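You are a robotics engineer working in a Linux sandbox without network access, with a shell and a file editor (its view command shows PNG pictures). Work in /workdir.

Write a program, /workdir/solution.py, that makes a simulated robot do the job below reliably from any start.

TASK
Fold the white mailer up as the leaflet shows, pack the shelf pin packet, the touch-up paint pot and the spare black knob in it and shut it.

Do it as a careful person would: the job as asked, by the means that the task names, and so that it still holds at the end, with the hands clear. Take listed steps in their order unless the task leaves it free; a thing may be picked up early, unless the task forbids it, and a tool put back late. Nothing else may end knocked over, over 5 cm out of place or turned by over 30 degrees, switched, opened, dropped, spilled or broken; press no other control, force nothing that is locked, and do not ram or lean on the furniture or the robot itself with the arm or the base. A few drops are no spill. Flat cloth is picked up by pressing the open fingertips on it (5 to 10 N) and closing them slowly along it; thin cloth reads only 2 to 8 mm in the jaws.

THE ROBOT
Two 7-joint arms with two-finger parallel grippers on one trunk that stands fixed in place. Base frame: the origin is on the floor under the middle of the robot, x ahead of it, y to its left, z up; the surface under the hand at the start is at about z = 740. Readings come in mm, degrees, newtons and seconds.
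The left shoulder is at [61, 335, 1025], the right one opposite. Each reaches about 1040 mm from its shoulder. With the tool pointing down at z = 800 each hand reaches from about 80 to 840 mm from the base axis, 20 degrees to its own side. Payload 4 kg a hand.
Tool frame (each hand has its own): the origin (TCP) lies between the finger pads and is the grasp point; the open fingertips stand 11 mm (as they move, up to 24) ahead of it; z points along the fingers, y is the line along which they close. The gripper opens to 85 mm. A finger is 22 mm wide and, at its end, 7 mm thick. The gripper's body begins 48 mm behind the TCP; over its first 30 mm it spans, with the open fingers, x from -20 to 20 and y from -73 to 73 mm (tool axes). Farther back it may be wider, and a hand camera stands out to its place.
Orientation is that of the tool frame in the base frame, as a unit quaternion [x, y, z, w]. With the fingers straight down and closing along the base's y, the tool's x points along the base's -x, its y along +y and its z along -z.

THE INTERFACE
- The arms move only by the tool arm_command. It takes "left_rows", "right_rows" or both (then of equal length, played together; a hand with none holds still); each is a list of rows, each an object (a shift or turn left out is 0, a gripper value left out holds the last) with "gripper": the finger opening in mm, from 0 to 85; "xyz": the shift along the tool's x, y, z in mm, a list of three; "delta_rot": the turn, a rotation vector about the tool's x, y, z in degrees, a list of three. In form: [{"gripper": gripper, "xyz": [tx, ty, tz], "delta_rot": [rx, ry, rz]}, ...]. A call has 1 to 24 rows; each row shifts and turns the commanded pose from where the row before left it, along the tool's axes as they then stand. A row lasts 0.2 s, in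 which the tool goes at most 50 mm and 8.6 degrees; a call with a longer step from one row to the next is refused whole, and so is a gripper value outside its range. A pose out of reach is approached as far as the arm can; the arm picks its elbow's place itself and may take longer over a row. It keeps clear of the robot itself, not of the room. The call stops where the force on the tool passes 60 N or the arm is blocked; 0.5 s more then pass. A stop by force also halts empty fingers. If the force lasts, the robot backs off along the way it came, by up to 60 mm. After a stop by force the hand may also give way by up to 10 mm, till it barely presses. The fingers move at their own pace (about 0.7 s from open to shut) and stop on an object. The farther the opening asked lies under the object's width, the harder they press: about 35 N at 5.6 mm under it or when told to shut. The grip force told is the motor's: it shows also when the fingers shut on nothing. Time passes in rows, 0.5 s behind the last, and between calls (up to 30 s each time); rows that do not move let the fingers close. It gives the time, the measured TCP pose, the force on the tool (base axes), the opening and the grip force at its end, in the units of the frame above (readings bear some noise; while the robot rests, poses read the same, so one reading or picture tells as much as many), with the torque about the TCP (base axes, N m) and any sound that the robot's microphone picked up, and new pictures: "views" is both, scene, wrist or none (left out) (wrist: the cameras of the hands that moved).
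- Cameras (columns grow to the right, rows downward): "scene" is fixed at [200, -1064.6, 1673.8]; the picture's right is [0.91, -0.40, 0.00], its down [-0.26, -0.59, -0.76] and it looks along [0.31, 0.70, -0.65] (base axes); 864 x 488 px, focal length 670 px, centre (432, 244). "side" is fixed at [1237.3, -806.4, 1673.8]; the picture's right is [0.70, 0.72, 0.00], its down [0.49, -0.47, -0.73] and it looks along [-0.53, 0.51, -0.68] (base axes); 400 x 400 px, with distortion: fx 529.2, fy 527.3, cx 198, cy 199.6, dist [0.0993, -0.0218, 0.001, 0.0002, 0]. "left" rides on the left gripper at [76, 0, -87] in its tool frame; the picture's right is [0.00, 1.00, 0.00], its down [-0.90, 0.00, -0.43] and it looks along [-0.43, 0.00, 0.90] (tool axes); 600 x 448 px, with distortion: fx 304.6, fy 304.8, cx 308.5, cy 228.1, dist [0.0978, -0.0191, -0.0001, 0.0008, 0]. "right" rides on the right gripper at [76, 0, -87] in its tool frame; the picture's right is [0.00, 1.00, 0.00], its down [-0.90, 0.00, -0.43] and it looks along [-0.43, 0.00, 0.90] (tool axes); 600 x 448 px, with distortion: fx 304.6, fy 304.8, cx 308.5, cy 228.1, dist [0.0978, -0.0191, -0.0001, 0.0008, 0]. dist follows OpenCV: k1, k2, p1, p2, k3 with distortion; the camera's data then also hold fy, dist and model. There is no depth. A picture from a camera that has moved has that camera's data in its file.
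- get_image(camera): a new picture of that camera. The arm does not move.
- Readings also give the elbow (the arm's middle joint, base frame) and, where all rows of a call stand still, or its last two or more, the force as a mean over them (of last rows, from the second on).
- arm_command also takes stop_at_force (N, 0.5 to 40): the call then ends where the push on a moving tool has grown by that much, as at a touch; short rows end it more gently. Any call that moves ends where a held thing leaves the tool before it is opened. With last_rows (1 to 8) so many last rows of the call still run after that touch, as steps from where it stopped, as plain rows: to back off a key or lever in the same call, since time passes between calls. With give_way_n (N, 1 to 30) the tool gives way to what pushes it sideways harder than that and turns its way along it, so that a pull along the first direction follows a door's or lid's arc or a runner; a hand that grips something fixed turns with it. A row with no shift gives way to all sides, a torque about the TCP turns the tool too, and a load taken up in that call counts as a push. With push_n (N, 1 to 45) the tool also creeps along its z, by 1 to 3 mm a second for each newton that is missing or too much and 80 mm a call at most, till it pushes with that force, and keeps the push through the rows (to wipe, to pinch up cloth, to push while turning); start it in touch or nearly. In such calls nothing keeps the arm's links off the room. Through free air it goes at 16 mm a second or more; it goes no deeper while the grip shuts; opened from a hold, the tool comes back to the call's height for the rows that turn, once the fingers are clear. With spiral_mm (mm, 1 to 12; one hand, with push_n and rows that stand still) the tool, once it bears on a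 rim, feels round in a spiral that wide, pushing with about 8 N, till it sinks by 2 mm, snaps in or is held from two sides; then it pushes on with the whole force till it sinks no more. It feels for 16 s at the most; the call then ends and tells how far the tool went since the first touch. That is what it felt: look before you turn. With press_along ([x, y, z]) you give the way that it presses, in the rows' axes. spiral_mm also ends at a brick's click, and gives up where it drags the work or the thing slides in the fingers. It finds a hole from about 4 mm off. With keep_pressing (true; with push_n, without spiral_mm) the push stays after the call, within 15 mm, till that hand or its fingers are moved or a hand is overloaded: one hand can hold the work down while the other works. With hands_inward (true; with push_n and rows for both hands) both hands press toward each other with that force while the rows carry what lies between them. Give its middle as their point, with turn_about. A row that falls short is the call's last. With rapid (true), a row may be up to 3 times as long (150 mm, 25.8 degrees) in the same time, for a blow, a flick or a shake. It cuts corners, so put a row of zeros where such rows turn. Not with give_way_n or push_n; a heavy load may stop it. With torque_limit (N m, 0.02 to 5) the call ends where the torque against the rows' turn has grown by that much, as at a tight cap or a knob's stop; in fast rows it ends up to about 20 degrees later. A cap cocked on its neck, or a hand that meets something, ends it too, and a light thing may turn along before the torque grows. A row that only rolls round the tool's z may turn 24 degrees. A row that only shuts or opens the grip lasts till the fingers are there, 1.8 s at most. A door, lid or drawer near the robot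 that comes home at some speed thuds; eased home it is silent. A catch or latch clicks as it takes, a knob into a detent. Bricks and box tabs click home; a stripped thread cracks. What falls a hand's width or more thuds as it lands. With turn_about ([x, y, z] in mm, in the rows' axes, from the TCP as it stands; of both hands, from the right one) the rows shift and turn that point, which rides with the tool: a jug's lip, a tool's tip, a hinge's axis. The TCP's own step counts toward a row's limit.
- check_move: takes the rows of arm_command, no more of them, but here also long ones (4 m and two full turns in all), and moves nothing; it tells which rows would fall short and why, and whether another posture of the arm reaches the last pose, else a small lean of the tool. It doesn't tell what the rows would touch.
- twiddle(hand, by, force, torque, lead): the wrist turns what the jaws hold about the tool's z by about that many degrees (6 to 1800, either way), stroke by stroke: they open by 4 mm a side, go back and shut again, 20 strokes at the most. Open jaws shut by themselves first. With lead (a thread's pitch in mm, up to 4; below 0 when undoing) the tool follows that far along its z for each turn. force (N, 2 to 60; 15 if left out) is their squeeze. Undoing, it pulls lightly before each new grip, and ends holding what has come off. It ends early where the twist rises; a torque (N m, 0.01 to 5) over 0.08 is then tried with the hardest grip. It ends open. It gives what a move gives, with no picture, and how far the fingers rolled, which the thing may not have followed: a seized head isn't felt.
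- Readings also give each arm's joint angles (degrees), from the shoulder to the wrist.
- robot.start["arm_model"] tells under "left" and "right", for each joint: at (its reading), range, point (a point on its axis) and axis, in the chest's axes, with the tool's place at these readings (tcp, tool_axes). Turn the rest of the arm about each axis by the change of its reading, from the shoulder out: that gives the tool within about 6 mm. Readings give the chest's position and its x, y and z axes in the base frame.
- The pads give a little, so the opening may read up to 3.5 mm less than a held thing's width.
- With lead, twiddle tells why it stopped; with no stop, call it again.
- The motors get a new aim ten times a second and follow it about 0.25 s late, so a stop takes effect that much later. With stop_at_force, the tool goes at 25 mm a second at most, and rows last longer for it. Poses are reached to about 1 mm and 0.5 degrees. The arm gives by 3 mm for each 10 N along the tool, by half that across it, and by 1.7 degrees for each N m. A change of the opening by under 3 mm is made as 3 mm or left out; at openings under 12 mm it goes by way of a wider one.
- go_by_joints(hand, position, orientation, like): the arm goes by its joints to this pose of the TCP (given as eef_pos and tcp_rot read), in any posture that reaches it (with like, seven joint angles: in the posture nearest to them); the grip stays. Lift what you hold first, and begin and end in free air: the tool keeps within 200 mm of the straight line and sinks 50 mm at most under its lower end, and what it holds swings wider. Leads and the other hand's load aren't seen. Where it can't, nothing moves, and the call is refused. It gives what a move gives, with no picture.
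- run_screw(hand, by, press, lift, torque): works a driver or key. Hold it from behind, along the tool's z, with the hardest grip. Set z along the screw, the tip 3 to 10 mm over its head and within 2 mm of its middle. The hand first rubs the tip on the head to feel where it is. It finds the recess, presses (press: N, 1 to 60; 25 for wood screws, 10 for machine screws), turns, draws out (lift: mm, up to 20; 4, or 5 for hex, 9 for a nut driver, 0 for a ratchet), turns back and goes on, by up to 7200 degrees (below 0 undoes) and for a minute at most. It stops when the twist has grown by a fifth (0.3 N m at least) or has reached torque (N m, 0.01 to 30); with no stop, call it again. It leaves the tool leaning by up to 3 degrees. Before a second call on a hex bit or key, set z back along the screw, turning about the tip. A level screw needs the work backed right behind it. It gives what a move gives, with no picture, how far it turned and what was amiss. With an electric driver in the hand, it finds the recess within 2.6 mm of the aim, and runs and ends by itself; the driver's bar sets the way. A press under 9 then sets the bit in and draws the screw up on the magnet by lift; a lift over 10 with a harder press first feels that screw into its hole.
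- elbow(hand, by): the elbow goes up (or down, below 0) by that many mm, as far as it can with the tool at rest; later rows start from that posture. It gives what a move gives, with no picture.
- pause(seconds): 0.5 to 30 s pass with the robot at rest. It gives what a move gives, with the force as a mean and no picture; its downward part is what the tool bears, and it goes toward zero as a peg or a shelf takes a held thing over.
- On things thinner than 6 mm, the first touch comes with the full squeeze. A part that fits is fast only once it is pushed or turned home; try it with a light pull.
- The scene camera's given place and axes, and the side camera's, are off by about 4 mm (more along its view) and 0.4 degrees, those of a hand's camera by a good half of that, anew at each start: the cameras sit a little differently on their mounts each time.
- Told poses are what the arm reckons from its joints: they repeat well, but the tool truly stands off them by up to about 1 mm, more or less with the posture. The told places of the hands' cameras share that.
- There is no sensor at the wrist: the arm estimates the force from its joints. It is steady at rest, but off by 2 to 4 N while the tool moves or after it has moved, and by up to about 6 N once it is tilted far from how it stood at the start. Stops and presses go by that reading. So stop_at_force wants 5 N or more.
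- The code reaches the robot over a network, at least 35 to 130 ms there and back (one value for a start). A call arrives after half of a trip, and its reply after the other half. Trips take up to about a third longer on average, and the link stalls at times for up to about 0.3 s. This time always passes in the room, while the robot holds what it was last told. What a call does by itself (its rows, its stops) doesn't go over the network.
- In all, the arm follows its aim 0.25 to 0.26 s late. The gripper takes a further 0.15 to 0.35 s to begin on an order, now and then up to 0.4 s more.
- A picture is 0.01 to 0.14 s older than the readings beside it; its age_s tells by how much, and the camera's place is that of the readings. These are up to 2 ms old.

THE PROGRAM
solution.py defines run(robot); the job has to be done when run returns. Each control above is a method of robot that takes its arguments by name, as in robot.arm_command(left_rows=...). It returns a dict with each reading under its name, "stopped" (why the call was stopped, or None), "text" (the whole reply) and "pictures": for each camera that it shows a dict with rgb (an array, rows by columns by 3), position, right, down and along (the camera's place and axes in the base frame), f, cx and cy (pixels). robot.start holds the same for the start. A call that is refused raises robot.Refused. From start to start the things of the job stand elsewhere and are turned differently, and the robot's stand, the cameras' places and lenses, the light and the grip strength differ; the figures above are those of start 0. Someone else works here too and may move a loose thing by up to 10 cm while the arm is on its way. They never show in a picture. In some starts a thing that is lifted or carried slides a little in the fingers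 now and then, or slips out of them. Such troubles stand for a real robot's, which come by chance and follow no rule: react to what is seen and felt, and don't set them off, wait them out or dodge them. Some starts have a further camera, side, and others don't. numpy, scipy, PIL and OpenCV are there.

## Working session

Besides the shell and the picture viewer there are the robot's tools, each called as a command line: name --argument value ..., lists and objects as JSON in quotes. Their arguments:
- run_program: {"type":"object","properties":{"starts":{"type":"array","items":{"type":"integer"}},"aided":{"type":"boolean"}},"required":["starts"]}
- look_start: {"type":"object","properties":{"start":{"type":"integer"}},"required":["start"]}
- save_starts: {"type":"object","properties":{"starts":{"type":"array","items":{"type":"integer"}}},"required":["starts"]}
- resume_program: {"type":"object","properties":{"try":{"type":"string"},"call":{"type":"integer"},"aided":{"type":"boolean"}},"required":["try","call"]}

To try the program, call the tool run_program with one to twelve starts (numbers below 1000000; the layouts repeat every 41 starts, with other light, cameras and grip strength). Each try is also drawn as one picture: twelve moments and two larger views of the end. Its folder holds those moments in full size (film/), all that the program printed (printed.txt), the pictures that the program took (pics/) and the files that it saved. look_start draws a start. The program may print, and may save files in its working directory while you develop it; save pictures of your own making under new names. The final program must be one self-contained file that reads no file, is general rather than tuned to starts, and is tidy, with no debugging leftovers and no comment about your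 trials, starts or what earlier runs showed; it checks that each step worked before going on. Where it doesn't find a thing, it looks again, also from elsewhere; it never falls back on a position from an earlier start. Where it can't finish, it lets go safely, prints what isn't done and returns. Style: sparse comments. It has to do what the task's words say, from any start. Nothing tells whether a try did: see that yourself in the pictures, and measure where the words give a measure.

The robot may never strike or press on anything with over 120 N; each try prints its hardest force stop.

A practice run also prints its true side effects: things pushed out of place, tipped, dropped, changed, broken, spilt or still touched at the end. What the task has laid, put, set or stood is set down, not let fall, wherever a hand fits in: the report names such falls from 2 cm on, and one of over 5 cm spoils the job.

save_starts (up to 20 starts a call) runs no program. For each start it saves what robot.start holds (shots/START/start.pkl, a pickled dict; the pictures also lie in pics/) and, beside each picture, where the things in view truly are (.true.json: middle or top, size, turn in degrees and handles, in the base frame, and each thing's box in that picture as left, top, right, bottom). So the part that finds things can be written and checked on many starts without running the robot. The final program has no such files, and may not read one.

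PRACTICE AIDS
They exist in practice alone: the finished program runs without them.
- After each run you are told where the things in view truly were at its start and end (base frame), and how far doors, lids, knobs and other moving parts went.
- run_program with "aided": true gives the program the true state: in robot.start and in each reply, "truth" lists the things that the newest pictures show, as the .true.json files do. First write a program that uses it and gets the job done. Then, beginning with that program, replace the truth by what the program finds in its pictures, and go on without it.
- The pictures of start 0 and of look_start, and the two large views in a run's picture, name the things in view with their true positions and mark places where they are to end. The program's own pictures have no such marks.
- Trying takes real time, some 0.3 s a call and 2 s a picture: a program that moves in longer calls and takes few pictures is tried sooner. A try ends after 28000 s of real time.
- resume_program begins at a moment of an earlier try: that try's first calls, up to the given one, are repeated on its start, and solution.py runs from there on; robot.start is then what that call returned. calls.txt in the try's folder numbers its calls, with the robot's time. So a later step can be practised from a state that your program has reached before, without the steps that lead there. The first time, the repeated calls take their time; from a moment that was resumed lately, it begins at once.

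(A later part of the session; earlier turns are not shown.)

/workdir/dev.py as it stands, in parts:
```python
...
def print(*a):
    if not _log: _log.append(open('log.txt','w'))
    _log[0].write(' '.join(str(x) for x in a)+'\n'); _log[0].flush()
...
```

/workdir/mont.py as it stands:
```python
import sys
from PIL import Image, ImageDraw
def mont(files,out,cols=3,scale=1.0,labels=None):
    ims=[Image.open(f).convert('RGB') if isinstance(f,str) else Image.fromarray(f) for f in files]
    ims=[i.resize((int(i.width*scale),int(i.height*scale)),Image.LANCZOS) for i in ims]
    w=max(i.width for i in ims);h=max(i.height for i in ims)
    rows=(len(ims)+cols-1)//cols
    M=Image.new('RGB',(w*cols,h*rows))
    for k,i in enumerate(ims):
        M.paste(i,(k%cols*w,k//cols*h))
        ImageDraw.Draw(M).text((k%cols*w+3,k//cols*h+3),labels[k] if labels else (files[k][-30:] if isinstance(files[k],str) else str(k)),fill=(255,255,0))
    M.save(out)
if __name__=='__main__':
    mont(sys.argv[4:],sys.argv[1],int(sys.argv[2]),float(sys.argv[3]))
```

```bash
cd /workdir; ls; ls runs | tail -20; cat src/a_geom.py; cat src/b_arms.py
```

```text
L
P
__pycache__
dev.py
g.py
geo.py
kin.py
lib.py
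maps.py
mont.py
pics
rect.py
runs
shots
solution.py
src
start0
tab.py
tab2.py
tmp
028_start2
029_start2
030_start2
031_start2
032_start2
033_start2
034_start2
035_start2
036_start2
037_start0
038_start0
039_start0
040_start0
040_start13
040_start15
040_start21
040_start22
040_start28
040_start3
040_start8
import math
import re

import cv2
import numpy as np
from scipy import ndimage, optimize
from scipy.spatial.transform import Rotation

HANDS = ('left', 'right')
UP = np.array([0.0, 0.0, 1.0])


class Failed(Exception):
    pass


def vec(*a):
    return np.array(a, float)


def sind(a):
    return np.sin(np.radians(a))


def cosd(a):
    return np.cos(np.radians(a))


def wrap(a):
    return (a + 180) % 360 - 180


def turn(axis, degrees):
    return Rotation.from_rotvec(np.radians(degrees) * np.asarray(axis, float)).as_matrix()


def heading(a):
    return vec(cosd(a), sind(a), 0)


def aim(camera, toward=0, lean=0):
    """Hand attitude: the bearing of its camera, and a lean of its body toward a bearing."""
    return vec(camera, -lean * sind(toward), lean * cosd(toward))


def matrix(att):
    upright = np.column_stack([heading(att[0]), heading(att[0] - 90), -UP])
    return turn([att[1], att[2], 0], 1) @ upright


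def attitude(R):
    axis = np.cross(UP, -R[:, 2])
    size = np.linalg.norm(axis)
    tilt = axis / max(size, 1e-9) * math.degrees(math.atan2(size, -R[2, 2]))
    x = turn(tilt, -1) @ R[:, 0]
    return vec(math.degrees(math.atan2(x[1], x[0])), tilt[0], tilt[1])


TCP = vec(0, 0, 0)
TIP = vec(0, 0, 24)


class Spot:
    """A point of the hand (tool frame) at a place, with an attitude and an opening."""

    def __init__(self, at, att, point=TIP, grip=None):
        self.at, self.att = np.asarray(at, float), np.asarray(att, float)
        self.point, self.grip = np.asarray(point, float), grip


class Frame:
    """An upright frame on the table."""

    def __init__(self, x, y, z, yaw):
        self.origin, self.yaw = vec(x, y, z), yaw
        self.axes = turn(UP, yaw)

    def out(self, p):
        return np.asarray(p, float) @ self.axes.T + self.origin

    def into(self, p):
        return (np.asarray(p, float) - self.origin) @ self.axes

    def spot(self, at, att, point=TIP, grip=None):
        tilt = self.axes[:2, :2] @ att[1:]
        return Spot(self.out(at), vec(att[0] + self.yaw, *tilt), point, grip)


SIDE = {'left': 1, 'right': -1}


def unwound(hand, att):
    """The same attitude with its roll inside the range of that wrist."""
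    least = 135 * SIDE[hand]
    return vec((att[0] - least) % 360 + least, att[1], att[2])


class Arms:
    """Turns spots into rows and keeps track of what each hand was told."""

    def __init__(self, robot):
        self.robot, self.now = robot, robot.start
        self.pos, self.att = {}, {}
        for hand in HANDS:
            self.adopt(hand)

    def measured(self, hand):
        return np.array(self.now[hand + '_eef_pos']), Rotation.from_quat(self.now[hand + '_tcp_rot']).as_matrix()

    def adopt(self, hand):
        self.pos[hand], R = self.measured(hand)
        self.att[hand] = unwound(hand, attitude(R))

    def told(self, hand, point=TIP):
        return self.pos[hand] + matrix(self.att[hand]) @ point

    def where(self, hand, point=TIP):
        p, R = self.measured(hand)
        return p + R @ point

    def force(self, hand):
        return np.array(self.now[hand + '_force'])

    def width(self, hand):
        return self.now[hand + '_gripper_width']

    def shifted(self, hand, by, grip=None):
        return Spot(self.pos[hand] + by, self.att[hand], TCP, grip)

    def path(self, hand, spots, step, swing):
        p, att, poses = self.pos[hand], self.att[hand], []
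        for s in spots:
            a0, a1, p0 = att, unwound(hand, s.att), p + matrix(att) @ s.point
            angle = abs(a1[0] - a0[0]) + np.linalg.norm(a1[1:] - a0[1:])
            way = np.linalg.norm(s.at - p0) + np.radians(angle) * np.linalg.norm(s.point)
            n = max(1, math.ceil(way / step - 1e-6), math.ceil(angle / swing - 1e-6))
            for t in np.arange(1, n + 1) / n:
                att = a0 + t * (a1 - a0)
                p = p0 + t * (s.at - p0) - matrix(att) @ s.point
                poses.append((p, att, s.grip))
        return poses

    def rows(self, hand, poses):
        p, R, rows = self.pos[hand], matrix(self.att[hand]), []
        for q, att, grip in poses:
            Q = matrix(att)
            rows.append({'xyz': (R.T @ (q - p)).tolist(),
                         'delta_rot': np.degrees(Rotation.from_matrix(R.T @ Q).as_rotvec()).tolist()})
            if grip is not None:
                rows[-1]['gripper'] = float(grip)
            p, R = q, Q
        return rows

    def move(self, ways, step=40, swing=8, carrying=False, **options):
        """ways: spots by hand. Returns False where the move was stopped or fell short."""
        paths = {h: self.path(h, spots, step, swing) for h, spots in ways.items()}
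        while any(paths.values()):
            n = min(24, max(map(len, paths.values())))
            parts = {h: (p + p[-1:] * n)[:n] for h, p in paths.items() if p}
            before = {h: (self.pos[h], self.att[h], None) for h in HANDS}
            self.now = self.robot.arm_command(**{h + '_rows': self.rows(h, p) for h, p in parts.items()}, **options)
            stopped = self.now['stopped']
            if stopped or 'reach' in self.now['text']:
                for h in HANDS if stopped else parts:
                    self.adopt(h)
                row = re.search(r'row (\d+)', self.now['text'])
                if carrying or not row or 'left the tool' not in self.now['text']:
                    return False
                # A card that was only being pushed counted as held: go on, with the other hand's press restored.
                for h in HANDS:
                    rest = paths[h][min(int(row[1]), len(paths[h])) - 1:] if paths.get(h) else [before[h]]
                    paths[h] = self.path(h, [Spot(rest[0][0], rest[0][1], TCP, rest[0][2])], 6, 4) + rest[1:]
                continue
            for h, part in parts.items():
                self.pos[h], self.att[h] = part[-1][:2]
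                paths[h] = paths[h][n:]
        return True

    def wait(self, seconds):
        self.now = self.robot.pause(seconds=seconds)
```

```bash
cd /workdir; cat src/e_fold.py; cat dev.py; cat solution.py
```

```text
def sole(att):
    """How far the lowest corner of the shut fingertips lies under their middle."""
    R = matrix(att)
    return 11 * abs(R[2, 0]) + 9.5 * abs(R[2, 1])


def fingertip(opening):
    """How far the fingertips stand ahead of the TCP."""
    return math.sqrt(57.5 ** 2 - (opening / 2 - 5.7) ** 2) - 33


def turned(att, *turns):
    R = matrix(att)
    for axis, degrees in turns:
        R = turn(axis, degrees) @ R
    return attitude(R)


SHUT = 4
EX, EY = vec(1, 0, 0), vec(0, 1, 0)


class Fold:
    def __init__(self, robot):
        self.robot, self.arms = robot, Arms(robot)
        self.box = None

    def go(self, hand, *spots, **options):
        return self.arms.move({hand: list(spots)}, **options)

    def lift(self, hand, by=50):
        self.go(hand, self.arms.shifted(hand, UP * 15), step=5)
        self.go(hand, self.arms.shifted(hand, UP * by))

    def hold_down(self, hand, x, y, att, deep=9):
        S, z = self.box.spot, 3 + sole(att)
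        self.go(hand, S([x, y, z + 70], att, grip=SHUT), S([x, y, z + 20], att))
        self.go(hand, S([x, y, z - deep], att), step=6)

    def scoop(self, hand, x, edge):
        """One finger lifts the edge by friction, the other steps under it. The camera faces the lid."""
        S, out = self.box.spot, np.sign(edge)
        first, second = vec(-11 * out, 23.75, 22.5), vec(-11 * out, -23.75, 22.5)

        def att(yaw, roll, lean):
            return turned(aim(90 - out * yaw), (EY, -roll), (EX, -out * lean))

        def at(outward, z, dx=23.75):
            return [x + dx, edge + out * outward, z]

        level = att(5, 0, 0)
        self.go(hand, S(at(10, 80), level, first, 40), S(at(10, 12), level, first))
        self.go(hand, S(at(10, -1.5), level, first), S(at(-6, -1.5), level, first), S(at(-7, 15), level, first),
                S(at(-8, 32), level, first), S(at(-8, 32), att(5, 12, 0), first), S(at(-7, 32), att(5, 12, 45), first),
                S(at(-5, 32), att(-8, 12, 45), first), S(at(-14, 18, -23.75), att(-8, 0, 45), second),
                S(at(-14, 18, -23.75), att(0, 0, 45), second), step=4, swing=5)
        self.go(hand, *[S(at(-14, 18, 0), att(0, 0, 45), vec(-11 * out, 0, 24), SHUT)] * 4)

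    def wall_spot(self, out, x, angle, radius, lean):
        """The fingertip's upper edge on the outer face of the front (-1) or back (1) wall."""
        return self.box.spot([x, out * (56.5 + radius * cosd(angle) + 1.5 * sind(angle)),
                              1.5 + radius * sind(angle) - 1.5 * cosd(angle)],
                             aim(90, 90 * out, lean), vec(-11 * out, 0, 24))

    def wall_grip(self, side, box=None, back=0, roll=0, grip=None):
        """Hand astride the front wall, leaning to its own side; roll raises the other side of the blank."""
        rolled, pivot = turn(EY, side * roll), vec(side * 150, 0, 0)
        att = turned(aim(90 + 90 * side, 90 - 90 * side, 35), (EY, side * roll))
        at = vec(side * (42 + back * sind(35)), -56.5, 32.5 + back * cosd(35))
        return (box or self.box).spot(pivot + rolled @ (at - pivot), att, TIP, grip)

    def flap_spot(self, hinge, angle, clear=0):
        """Fingertip on the outer face of an ear or wing folded by angle about its upright hinge."""
        side, end = np.sign(hinge[:2])
        along = vec(side * cosd(angle), -end * sind(angle), 0)
        normal = vec(side * sind(angle), end * cosd(angle), 0)
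        bearing = 90 - 90 * side + side * end * np.interp(angle, [30, 150], [20, -20])
        att = aim(bearing, bearing, 42)
        R = matrix(att)
        reach = 11 * abs(R[:, 0] @ normal) + 9.5 * abs(R[:, 1] @ normal)
        return self.box.spot(hinge + 34 * along + (1.5 + reach + clear) * normal, att, grip=SHUT)

    def roll_spot(self, side, at, lean, grip=SHUT):
        """The tip of the inner finger at (outward, height), the fingers closing across the side wall."""
        point = vec(0, side * (grip / 2 + 3.75), fingertip(grip))
        return self.box.spot([side * at[0], 0, at[1]], aim(270, 90 - 90 * side, lean), point, grip)

    def push_wall(self, hand, out, x, angles, radius, leans, step=10):
        leans = np.interp(angles, [90, 140], leans)
        return self.go(hand, *[self.wall_spot(out, x, a, radius, l) for a, l in zip(angles, leans)], step=step)

    def front_wall(self):
        S = self.box.spot
        self.arms.move({'left': [S([30, -135, 150], aim(90), grip=40)], 'right': [S([30, 170, 150], aim(90), grip=SHUT)]})
        self.hold_down('right', 30, 170, aim(90))
        self.scoop('left', 30, -114.8)
        self.lift('right')
        self.hold_down('right', -30, 10, aim(90, 90, 25), 11)
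        self.push_wall('left', -1, 30, np.linspace(25, 151, 17), 49, (45, 30))
        self.arms.wait(9)
        self.note('front')
        self.push_wall('left', -1, 30, np.linspace(142, 55, 9), 49, (45, 30), step=15)
        self.arms.move({h: [self.arms.shifted(h, UP * 15), self.arms.shifted(h, UP * 110)] for h in HANDS}, step=15)

    def back_wall(self):
        S, aside = self.box.spot, aim(90, 0, 38)
        self.arms.move({'right': [S([20, 290, 120], aim(90), grip=40)]})
        self.hold_down('left', 20, -15, aside, 13)
        self.scoop('right', 20, 278)
        self.lift('left', 20)
        self.hold_down('left', 140, 0, aside, 15)
        self.push_wall('right', 1, 20, np.linspace(10, 100, 19), 205, (45, 45), step=20)
        self.push_wall('right', 1, 20, np.linspace(95, 68, 6), 205, (52, 52), step=20)
        self.push_wall('right', 1, 50, np.linspace(68, 158, 13), 80, (52, 32), step=14)
        self.arms.wait(20)
        self.note('back')
        self.push_wall('right', 1, 50, np.linspace(150, 60, 10), 80, (52, 32), step=20)
        self.go('right', self.wall_spot(1, 50, 40, 170, 40))
        self.lift('left', 120)

    def take_front_wall(self, hand):
        side = SIDE[hand]
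        self.go(hand, self.wall_grip(side, back=130, grip=30), self.wall_grip(side, back=40))
        self.go(hand, self.wall_grip(side), step=10)
        self.go(hand, self.wall_grip(side, grip=0))

    def slide_box(self, hand, to):
        side, z = SIDE[hand], to.origin[2] + 1.5
        swing = wrap(to.yaw - self.box.yaw)
        way = [self.wall_grip(side, Frame(*to.origin[:2], z, self.box.yaw + swing * t)) for t in np.linspace(0, 1, 10)]
        self.go(hand, *way, self.wall_grip(side, to), step=20, swing=5, carrying=True)
        self.box = to

    def fold_flap(self, hand, hinge, most):
        outward = self.box.axes @ vec(SIDE[hand], 0, 0)
        start = self.flap_spot(hinge, -10, 30)
        self.go(hand, Spot(start.at + 50 * outward + 100 * UP, start.att, grip=SHUT), Spot(start.at + 20 * outward, start.att))
        self.go(hand, self.flap_spot(hinge, -10, 15), *[self.flap_spot(hinge, a) for a in np.linspace(0, most, 13)], step=10)
        self.arms.wait(7)
        self.note('flap')
        self.go(hand, *[self.flap_spot(hinge, a) for a in np.linspace(145, 70, 6)], step=12)
        self.go(hand, self.arms.shifted(hand, 80 * outward + 60 * UP))

    def ear(self, hand, end):
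        self.fold_flap(hand, vec(SIDE[hand] * 85, end * 58, 18), 165 if end > 0 else 160)

    def side_wall(self, hand, holder):
        side = SIDE[hand]

        def at(place, lean, grip=SHUT):
            return self.roll_spot(side, place, lean, grip)

        def rising(a, grip):
            return at([88.3 + 106 * cosd(a) + 6 * sind(a), 1.5 + 106 * sind(a) - 6 * cosd(a)], 45, grip)

        def rolling(a, grip):
            return at([85 - 45 * sind(a) + 6 * cosd(a), 60 + 45 * cosd(a) + 3 * sind(a)],
                      np.interp(a, [20, 110], [45, 5]), grip)

        self.arms.move({hand: [at([245, 110], 45)], holder: [self.wall_grip(-side, roll=r) for r in (2, 4, 6, 8)]})
        self.go(hand, at([240, 22], 45))
        self.go(hand, at([192, 22], 45), step=10)
        self.go(holder, self.wall_grip(-side), step=5, swing=2)
        self.go(hand, *[rising(a, SHUT) for a in range(20, 61, 8)], *[rising(60, 52)] * 3,
                *[rising(a, 52) for a in range(68, 101, 8)], *[rolling(a, 52) for a in range(30, 121, 10)], step=10)
        self.go(hand, *[self.box.spot([side * (93 - grip / 2), 0, z], aim(270), grip=grip)
                        for grip, z in ((44, 29), (36, 23), (28, 18), (20, 16))], step=3, swing=2)
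        self.go(hand, self.box.spot([side * 85, 0, 16], aim(270), grip=0))
        self.note('shut')
        self.go(hand, self.box.spot([side * 85, 0, 16], aim(270), grip=24))
        self.go(hand, self.box.spot([side * 85, 0, 80], aim(270)), step=20)
        self.go(hand, self.box.spot([side * 85, 0, 80], aim(270), grip=SHUT))
        self.note('free')
        self.go(hand, self.box.spot([side * 85, 0, 53], aim(270)), step=3)
        self.note('pressed')
        self.lift(hand, 80)

    def let_go(self, hand):
        side = SIDE[hand]
        self.go(hand, self.wall_grip(side, grip=24))
        self.go(hand, self.wall_grip(side, back=50), self.wall_grip(side, back=150), step=20)

    def lid_grip(self, side, back=0, grip=None):
        """Hand astride the upright lid and its tuck flap, leaning to its own side."""
        return self.box.spot([side * (40 + back * sind(35)), 57.5, 163 + back * cosd(35)],
                             aim(90 + 90 * side, 90 - 90 * side, 35), TIP, grip)

    def wing(self, hand, holder):
        side = SIDE[holder]
        self.go(holder, self.lid_grip(side, 130, 50), self.lid_grip(side, 90))
        self.go(holder, self.lid_grip(side), step=15)
        self.go(holder, self.lid_grip(side, grip=0))
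        self.note('lid held')
        self.fold_flap(hand, vec(-side * 77, 57.5, 128), 165)
        self.go(holder, self.lid_grip(side, grip=30))
        self.go(holder, self.lid_grip(side, 90), self.lid_grip(side, 150), step=20)

    def on_tuck(self, lid, tuck, along, off=0):
        """Y and Z of a point on the tuck flap; lid is the lid's angle from upright."""
        return (56.5 - 109.6 * sind(lid) - along * sind(lid + tuck) + off * cosd(lid + tuck),
                60.6 + 109.6 * cosd(lid) + along * cosd(lid + tuck) + off * sind(lid + tuck))

    def turn_by_lid(self, to):
        def at(box, z=158, grip=None):
            return box.spot([0, 57.5, z], aim(180), TIP, grip)

        self.go('right', at(self.box, 270, 50), at(self.box, 240))
        self.go('right', at(self.box), step=15)
        self.go('right', at(self.box, grip=0))
        swing = wrap(to.yaw - self.box.yaw)
        self.go('right', *[at(Frame(*to.origin, self.box.yaw + swing * t)) for t in np.linspace(0, 1, 10)],
                step=15, swing=5, carrying=True)
        self.box = to
        self.go('right', at(to, grip=24))
        self.go('right', at(to, 250), step=20)

    def backstop(self, push):
        """The open right hand stands against the back wall, which squares the box up."""
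        S, att, point = self.box.spot, aim(90, 90, 42), vec(-11, 0, fingertip(76))
        self.go('right', S([0, 190, 240], att, point, 76), S([0, 85, 42], att, point))
        self.go('right', S([0, 58 - push, 42], att, point), step=8)
        self.box = Frame(*self.box.out([0, -push, 0]), self.box.yaw)

    def crease_tuck(self):
        def at(lid, tuck, along=14, grip=None):
            return self.box.spot([0, *self.on_tuck(lid, tuck, along)], aim(180, 270, lid + tuck), TIP, grip)

        self.go('left', at(0, 0, 90, 50))
        self.go('left', at(0, 0), step=10)
        self.go('left', at(0, 0, grip=0))
        self.go('left', *[at(0, t) for t in np.linspace(0, 80, 17)], carrying=True)
        self.arms.wait(7)
        self.note('creased')
        self.go('left', at(0, 62), at(0, 44), carrying=True)
        self.go('left', at(0, 44, grip=30))
        self.go('left', at(0, 44, 90), step=15)

    def tuck_in(self):
        S, opening, hand = self.box.spot, 58, 'left'
        att = aim(180, 270, 6)
        point = vec(0, -opening / 2, fingertip(opening))

        def at(lid, tuck, along, clear=0):
            heel = max(0, 7.5 * cosd(lid + tuck - 6))
            y, z = self.on_tuck(lid, tuck, along, 1.5 + heel + clear)
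            return S([0, y + np.interp(tuck, [50, 110], [0, 8]), z], att, point, opening)

        self.go(hand, at(0, 44, 100), at(0, 20, 75), at(0, 44, 46, 20))
        for way in ((0, 44, 46), (15, 48, 46), (30, 52, 46), (42, 56, 46), (52, 60, 46)), ((52, 75, 42), (53, 95, 39),), ((55, 103, 38), (57, 110, 37)), ((62, 109, 34),), ((69, 107, 28),), ((75, 103, 22),):
            self.go(hand, *[at(*w) for w in way], step=6)
            self.note(way[-1])
        self.go(hand, S([0, -50, 63], att, point), S([0, -57, 63], att, point), step=3)
        self.note('in')
        self.lift(hand, 40)
        self.note('free')
        self.go(hand, S([0, -40, 110], aim(180), grip=SHUT))
        self.go(hand, S([0, -40, 57], aim(180)), step=5)
        self.arms.wait(3)
        self.note('pressed')
        self.lift(hand, 100)
import glob
for f in sorted(glob.glob('/workdir/src/[a-z]_*.py')): exec(compile(open(f).read(),f,'exec'),globals())
np.set_printoptions(suppress=True,linewidth=200,precision=1)
_log=[]
def print(*a):
    if not _log: _log.append(open('log.txt','w'))
    _log[0].write(' '.join(str(x) for x in a)+'\n'); _log[0].flush()
SKIP=('time:','left_','right_','chest ','left joints','right joints','stops so far','truth')
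class Spy:
    def __init__(s,r): s._r=r; s.start=r.start; s.Refused=r.Refused; s.n=0
    def __getattr__(s,k):
        f=getattr(s._r,k)
        def g(*a,**kw):
            r=f(*a,**kw); s.n+=1
            if k not in('get_image','check_move'):
                ex=[l[:130] for l in r['text'].split('\n') if l and not l.startswith(SKIP)]
                if ex and not (kw.get('stop_at_force') and r['stopped']): print('   note #%d'%s.n,ex)
            return r
        return g
SHORT={'right':'R','left':'L','front':'f','back':'b','ear':'e','outer':'o','inner':'i','wall':'w','top':'t','lid':'lid','wing':'wing','tuck':'tuck','flap':''}
HIDE=set()
def truth(robot,cams=('scene','side'),tag='',quiet=False):
    T={}
    for c in cams:
        try: r=robot.get_image(camera=c)
        except robot.Refused: continue
        t=r.get('truth'); t=t['things'] if isinstance(t,dict) else t
        for x in t or []: T[x['name']]=x
    m=T.get('white mailer',{})
    if not quiet: print('#%d'%robot.n,tag,'box',m.get('centre'),m.get('yaw'),m.get('tilt') or '',' '.join(f"{''.join(SHORT[w] for w in n.split()[2:])}={t['now']:.0f}" for n,t in sorted(T.items()) if 'now' in t and abs(t['now'])>1.5 and not any(w in n for w in HIDE)))
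    return T
def true_box(robot,**kw):
    m=truth(robot,**kw)['white mailer']
    return Frame(m['centre'][0],m['centre'][1],740,m['yaw'])
def show(A,B,tag='',point=TIP,j=False):
    print('   ',tag,*[f"{h[0]} {B.into(A.where(h,point))} F{A.force(h)@B.axes} w{A.width(h):.0f}"+(f" j{np.round(A.now[h+'_joint angles']).astype(int)}" if j else '') for h in HANDS])
_move=Arms.move
def _m(self,ways,*a,**k):
    r=_move(self,ways,*a,**k)
    for h in ways:
        e=self.where(h)-self.told(h)
        if np.linalg.norm(e)>2.5 and np.linalg.norm(self.force(h))<4: print('   lag #%d'%self.robot.n,h,e,np.round(self.now[h+'_joint angles']).astype(int))
    return r
Arms.move=_m
def low(att):
    R=matrix(att); return 11*abs(R[2,0])+7.5*abs(R[2,1])
NOTES=set()
def _note(self,tag):
    if NOTES and not (tag in NOTES or 'all' in NOTES): return
    show(self.arms,self.box,str(tag),j=1); truth(self.robot)
Fold.note=_note
import sys; sys.path.insert(0,'/workdir')
from dev import *
from dev import print
import pickle
CAMERA=vec(76,0,-87)
def look_spot(target,bearing,height):
    return Spot(vec(*target,740+height)-0.18*height*heading(bearing),aim(bearing,bearing+180,20),CAMERA,SHUT)
def run(robot):
    robot=Spy(robot); J=Fold(robot); A=J.arms
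    park={'left':[400,400,1060],'right':[400,-540,1060]}
    for h in ('right','left'):
        A.now=robot.go_by_joints(hand=h,position=park[h],orientation=[1,0,0,0],like=[-19,16,-45,86,11,82,-26]); A.adopt(h)
        print(h,np.round(A.now[h+'_joint angles']),A.att[h])
    out=[]
    for h,views in (('right',(((580,-280),-25),((560,-200),85))),('left',(((560,20),10),((560,-60),-100)))):
        for t,b in views:
            J.go(h,look_spot(t,b,450)); A.wait(0.5); r=robot.get_image(camera=h); out.append((h,{k:v for k,v in r.items()},A.now))
            print(h,np.round(A.now[h+'_joint angles']))
        J.go(h,Spot(park[h],aim(0),TCP))
    pickle.dump(out,open('views.pkl','wb'))
```

```bash
cd /workdir; cat P lib.py rect.py maps.py; ls runs/040_start0 runs/040_start0/pics; ./P -c 4 -s 0.75 'runs/040_start0/pics/*' ; ls shots/0 shots/0/pics
```

```text
#!/usr/bin/env python
import sys,glob,os
sys.path.insert(0,'/workdir')
from PIL import Image,ImageDraw
# P [-r n] [-c cols] [-s scale] pattern|indices
a=sys.argv[1:]; r=1; cols=3; sc=0.6; crop=None
while a and a[0].startswith('-') and a[0][1].isalpha():
    if a[0]=='-r': r=int(a[1])
    if a[0]=='-c': cols=int(a[1])
    if a[0]=='-s': sc=float(a[1])
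    if a[0]=='-b': crop=tuple(map(int,a[1].split(',')))
    a=a[2:]
d=sorted(glob.glob('/workdir/runs/*'))[-r]
fs=[]
for p in a: fs+=sorted(glob.glob(f'{d}/pics/{p}.png'))
ims=[Image.open(f).convert('RGB') for f in fs]
if crop: ims=[i.crop(crop) for i in ims]
ims=[i.resize((int(i.width*sc),int(i.height*sc)),Image.LANCZOS) for i in ims]
w=max(i.width for i in ims);h=max(i.height for i in ims)
M=Image.new('RGB',(w*min(cols,len(ims)),h*((len(ims)+cols-1)//cols)))
for k,(i,f) in enumerate(zip(ims,fs)):
    ImageDraw.Draw(i).text((2,2),os.path.basename(f)[:-4],fill=(255,0,0)); M.paste(i,(k%cols*w,k//cols*h))
M.save('/workdir/tmp/m.png'); print(d,len(ims),M.size)
import math
import numpy as np
import cv2
from scipy.spatial.transform import Rotation as Rot, Slerp

_log=[]
def print(*a):
    if not _log: _log.append(open('log.txt','w'))
    _log[0].write(' '.join(str(x) for x in a)+'\n'); _log[0].flush()

np.set_printoptions(suppress=True,linewidth=200)
def unit(v):
    v=np.asarray(v,float); return v/np.linalg.norm(v)

def frame(z,y):
    z=unit(z); y=np.asarray(y,float); y=unit(y-z*(y@z))
    return np.column_stack([np.cross(y,z),y,z])

def project(cam,P):
    P=np.asarray(P,float)-cam['position']
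    z=P@cam['along']; x=P@cam['right']/z; y=P@cam['down']/z
    d=cam.get('dist')
    if d is not None:
        r2=x*x+y*y; k=1+d[0]*r2+d[1]*r2*r2+d[4]*r2**3
        x,y=x*k+2*d[2]*x*y+d[3]*(r2+2*x*x), y*k+d[2]*(r2+2*y*y)+2*d[3]*x*y
    return np.stack([cam['cx']+cam['f']*x,cam['cy']+cam.get('fy',cam['f'])*y],-1)

class Bot:
    def __init__(s,robot):
        s.r=robot; s.last=robot.start
        s.p={h:np.array(s.last[h+'_eef_pos'],float) for h in('left','right')}
        s.R={h:Rot.from_quat(s.last[h+'_tcp_rot']).as_matrix() for h in('left','right')}
    def meas(s,h):
        return np.array(s.last[h+'_eef_pos'],float),Rot.from_quat(s.last[h+'_tcp_rot']).as_matrix()
    def sync(s,h):
        s.p[h],s.R[h]=s.meas(h)
    def rows(s,h,way,step=45,rstep=8):
        p,R=s.p[h],s.R[h]; out=[]
        for w in way:
            q=np.asarray(w[0],float) if w[0] is not None else p; Q=w[1] if w[1] is not None else R
            g=w[2] if len(w)>2 else None
            rv=Rot.from_matrix(R.T@Q).as_rotvec()
            n=max(1,math.ceil(np.linalg.norm(q-p)/step),math.ceil(np.degrees(np.linalg.norm(rv))/rstep))
            d=(q-p)/n
            for i in range(n):
                row={'xyz':(R.T@d).tolist(),'delta_rot':np.degrees(rv/n).tolist()}
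                if g is not None: row['gripper']=float(g)
                R=R@Rot.from_rotvec(rv/n).as_matrix(); p=p+d
                out.append((row,p,R))
        return out
    def move(s,left=None,right=None,step=45,rstep=8,**kw):
        plan={h:s.rows(h,w,step,rstep) for h,w in(('left',left),('right',right)) if w}
        n=max(len(v) for v in plan.values())
        for v in plan.values():
            while len(v)<n: v.append(({},v[-1][1],v[-1][2]))
        for i in range(0,n,24):
            s.last=s.r.arm_command(**{h+'_rows':[x[0] for x in v[i:i+24]] for h,v in plan.items()},**kw)
            for h,v in plan.items(): s.p[h],s.R[h]=v[i:i+24][-1][1:]
            extra=[l for l in s.last['text'].split('\n') if not l.startswith(('time:','left_','right_','chest ','left joints','right joints','stops so far'))]
            err={h:np.round(s.meas(h)[0]-s.p[h],1).tolist() for h in plan}
            if extra: print('  note',s.last['time'],err,[e[:110] for e in extra if not e.startswith('truth')])
            if any('reach' in e for e in extra) and not s.last['stopped']:
                for h in plan: s.sync(h)
            if s.last['stopped']:
                for h in plan: s.sync(h)
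                break
        return s.last
    def pic(s,c):
        return s.r.get_image(camera=c)['pictures'][c]

def camto(target,d,el,az):
    a=np.array([np.cos(np.radians(el))*np.cos(np.radians(az)),np.cos(np.radians(el))*np.sin(np.radians(az)),-np.sin(np.radians(el))])
    r=np.array([-np.sin(np.radians(az)),np.cos(np.radians(az)),0])
    dn=np.cross(a,r)
    C=np.column_stack([r,dn,a]); T=np.column_stack([[0,1,0],[-0.9026,0,-0.4305],[-0.4305,0,0.9026]])
    R=C@T.T
    return np.asarray(target)-a*d-R@np.array([76,0,-87.]),R
def down(az):
    a=np.radians(az); return frame([0,0,-1],[-np.sin(a),np.cos(a),0])

def rz(a):
    a=np.radians(a); return np.array([[np.cos(a),-np.sin(a),0],[np.sin(a),np.cos(a),0],[0,0,1]])
def tool(cam_az,lean_az=0,lean=0):
    """box-frame tool orientation: camera side toward cam_az, body leaning toward lean_az"""
    R=down(cam_az+180)
    a=np.radians(lean_az)
    return Rot.from_rotvec(np.radians(lean)*np.array([-np.sin(a),np.cos(a),0])).as_matrix()@R
def low(R):
    return 11*abs(R[2,0])+7.5*abs(R[2,1])
SHORT={'right':'R','left':'L','front':'f','back':'b','ear':'e','outer':'o','inner':'i','wall':'w','top':'t','lid':'lid','wing':'wing','tuck':'tuck','flap':''}
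class X(Bot):
    def truth(s,cams=('scene','side'),tag=''):
        T={}
        for c in cams:
            try: r=s.r.get_image(camera=c)
            except s.r.Refused: continue
            t=r.get('truth'); t=t['things'] if isinstance(t,dict) else t
            for x in t or []: T[x['name']]=x
        s.T=T
        m=T.get('white mailer',{})
        print(tag,'box',m.get('centre'),m.get('yaw'),m.get('tilt'),' '.join(f"{''.join(SHORT[w] for w in n.split()[2:])}={t['now']:.0f}" for n,t in sorted(T.items()) if 'now' in t))
        return T
    def setbox(s,c=None,yaw=None):
        if c is None: m=s.T['white mailer']; c,yaw=m['centre'],m['yaw']
        s.o=np.array([c[0],c[1],740.]); s.B=rz(yaw)
    def W(s,tip,R,g=None,d=24):
        Q=s.B@R
        return (s.o+s.B@np.asarray(tip,float)-d*Q[:,2],Q,g)
    def tip(s,h,d=24):
        p,R=s.meas(h); return np.round(s.B.T@(p+d*R[:,2]-s.o),1)
    def F(s,h):
        return np.round(s.B.T@np.array(s.last[h+'_force']),1)
    def show(s,tag=''):
        print(tag,*[f"{h[0]} tip{s.tip(h)} F{s.F(h)} j{np.round(s.last[h+'_joint angles']).astype(int)}" for h in('left','right')])

    def press(s,h,n=15,keep=True,rows=5):
        R=s.R[h]
        s.last=s.r.arm_command(**{h+'_rows':[{}]*rows},push_n=n,press_along=(R.T@[0,0,-1.]).tolist(),keep_pressing=keep)
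        print('press',[l[:200] for l in s.last['text'].split('\n') if not l.startswith(('time:','left_','right_','chest ','left joints','right joints','stops so far'))])
        s.sync(h)
    def raw(s,h,way,**kw):
        s.sync(h); rows=s.rows(h,way)
        s.last=s.r.arm_command(**{h+'_rows':[r[0] for r in rows]},**kw); s.sync(h)
        ex=[l[:200] for l in s.last['text'].split('\n') if not l.startswith(('time:','left_','right_','chest ','left joints','right joints','stops so far'))]
        if ex: print('  note',ex)
    def along(s,h,v): return (s.R[h].T@s.B@unit(v)).tolist()

    def WP(s,pt,R,loc,g=None):
        Q=s.B@R
        return (s.o+s.B@np.asarray(pt,float)-Q@np.asarray(loc,float),Q,g)
    def at(s,h,loc):
        p,R=s.meas(h); return np.round(s.B.T@(p+R@np.asarray(loc,float)-s.o),1)
def rot(axis,deg): return Rot.from_rotvec(unit(axis)*np.radians(deg)).as_matrix()
def arcface(a,r,zmin=0.5):
    """leading bottom edge of an upright finger that holds the front wall at angle a, at radius r"""
    a=np.radians(a); return -56.5-r*np.cos(a)-1.5*np.sin(a), max(zmin,1.5+r*np.sin(a)-1.5*np.cos(a))
import json,sys,numpy as np,cv2
from PIL import Image
from lib import *
def load(f):
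    c=json.load(open(f+'.json'))
    for k in('position','right','down','along'): c[k]=np.array(c[k])
    c['rgb']=np.array(Image.open(f+'.png').convert('RGB')); return c
def rect(c,o,yaw,z,box,s):
    u,v=np.meshgrid(np.arange(box[0],box[1],1/s),np.arange(box[3],box[2],-1/s))
    a=np.radians(yaw)
    P=np.stack([o[0]+u*np.cos(a)-v*np.sin(a),o[1]+u*np.sin(a)+v*np.cos(a),u*0+z],-1)
    q=project(c,P).astype(np.float32)
    return cv2.remap(c['rgb'],q[...,0],q[...,1],cv2.INTER_CUBIC)
def grid(im,box,s,st=20):
    im=im.copy()
    for u in range(box[0],box[1],st):
        x=int((u-box[0])*s); im[::4,x]=(255,0,0); cv2.putText(im,str(u),(x+1,10),0,0.35,(0,0,255),1)
    for v in range(box[3],box[2],-st):
        y=int((box[3]-v)*s); im[y,::4]=(255,0,0); cv2.putText(im,str(v),(1,y-1),0,0.35,(0,0,255),1)
    return im
from rect import *
from mont import mont
import sys
ims=[];L=[]
for s in map(int,sys.argv[1:]):
    box=(-500,750,250,1100); sc=0.38
    # view: up = +x, right = -y
    c=load(f'shots/{s}/pics/000_right'); a=rect(c,(0,0),-90,740,box,sc)
    c=load(f'shots/{s}/pics/000_scene'); b=rect(c,(0,0),-90,740,box,sc)
    c=load(f'shots/{s}/pics/000_left'); d=rect(c,(0,0),-90,740,box,sc)
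    im=np.where((b.sum(2)>0)[...,None],b,a)
    ims.append(grid(im,box,sc,100));L.append(str(s))
mont(ims,'tmp/m.png',4,1,L)
runs/040_start0:
calls.txt
film
film.png
log.txt
pics
printed.txt
solution.py
views.pkl

runs/040_start0/pics:
000_left.json
000_left.png
000_right.json
000_right.png
000_scene.json
000_scene.png
000_side.json
000_side.png
007_right.json
007_right.png
011_right.json
011_right.png
016_left.json
016_left.png
020_left.json
020_left.png
shots/0:
pics
start.pkl

shots/0/pics:
000_left.json
000_left.png
000_left.true.json
000_right.json
000_right.png
000_right.true.json
000_scene.json
000_scene.png
000_scene.true.json
000_side.json
000_side.png
000_side.true.jsonTraceback (most recent call last):
  File "/workdir/./P", line 19, in <module>
    w=max(i.width for i in ims);h=max(i.height for i in ims)
ValueError: max() iterable argument is empty
```

```bash
cd /workdir; cat > M <<'E'
#!/usr/bin/env python
import sys,glob,os
from PIL import Image,ImageDraw
a=sys.argv[1:]; cols=3; sc=0.6; crop=None
while a and a[0].startswith('-') and a[0][1].isalpha():
    if a[0]=='-c': cols=int(a[1])
    if a[0]=='-s': sc=float(a[1])
    if a[0]=='-b': crop=tuple(map(int,a[1].split(',')))
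    a=a[2:]
fs=[]
for p in a: fs+=sorted(glob.glob(p))
ims=[Image.open(f).convert('RGB') for f in fs]
if crop: ims=[i.crop(crop) for i in ims]
ims=[i.resize((int(i.width*sc),int(i.height*sc)),Image.LANCZOS) for i in ims]
w=max(i.width for i in ims);h=max(i.height for i in ims)
M=Image.new('RGB',(w*min(cols,len(ims)),h*((len(ims)+cols-1)//cols)))
for k,(i,f) in enumerate(zip(ims,fs)):
    ImageDraw.Draw(i).text((2,2),f.replace('runs/','').replace('pics/','')[:-4],fill=(255,0,0)); M.paste(i,(k%cols*w,k//cols*h))
M.save('/workdir/tmp/m.png'); print(len(ims),M.size)
E
chmod +x M; ./M -c 4 -s 0.75 'runs/040_start0/pics/0[0-9][1-9]*.png' 'runs/040_start0/pics/020*.png' 'runs/040_start3/pics/0[0-9][1-9]*.png' 'runs/040_start3/pics/020*.png' 'runs/040_start8/pics/0[0-9][1-9]*.png' 'runs/040_start8/pics/020*.png'
```

```text
12 (1800, 1008)
```

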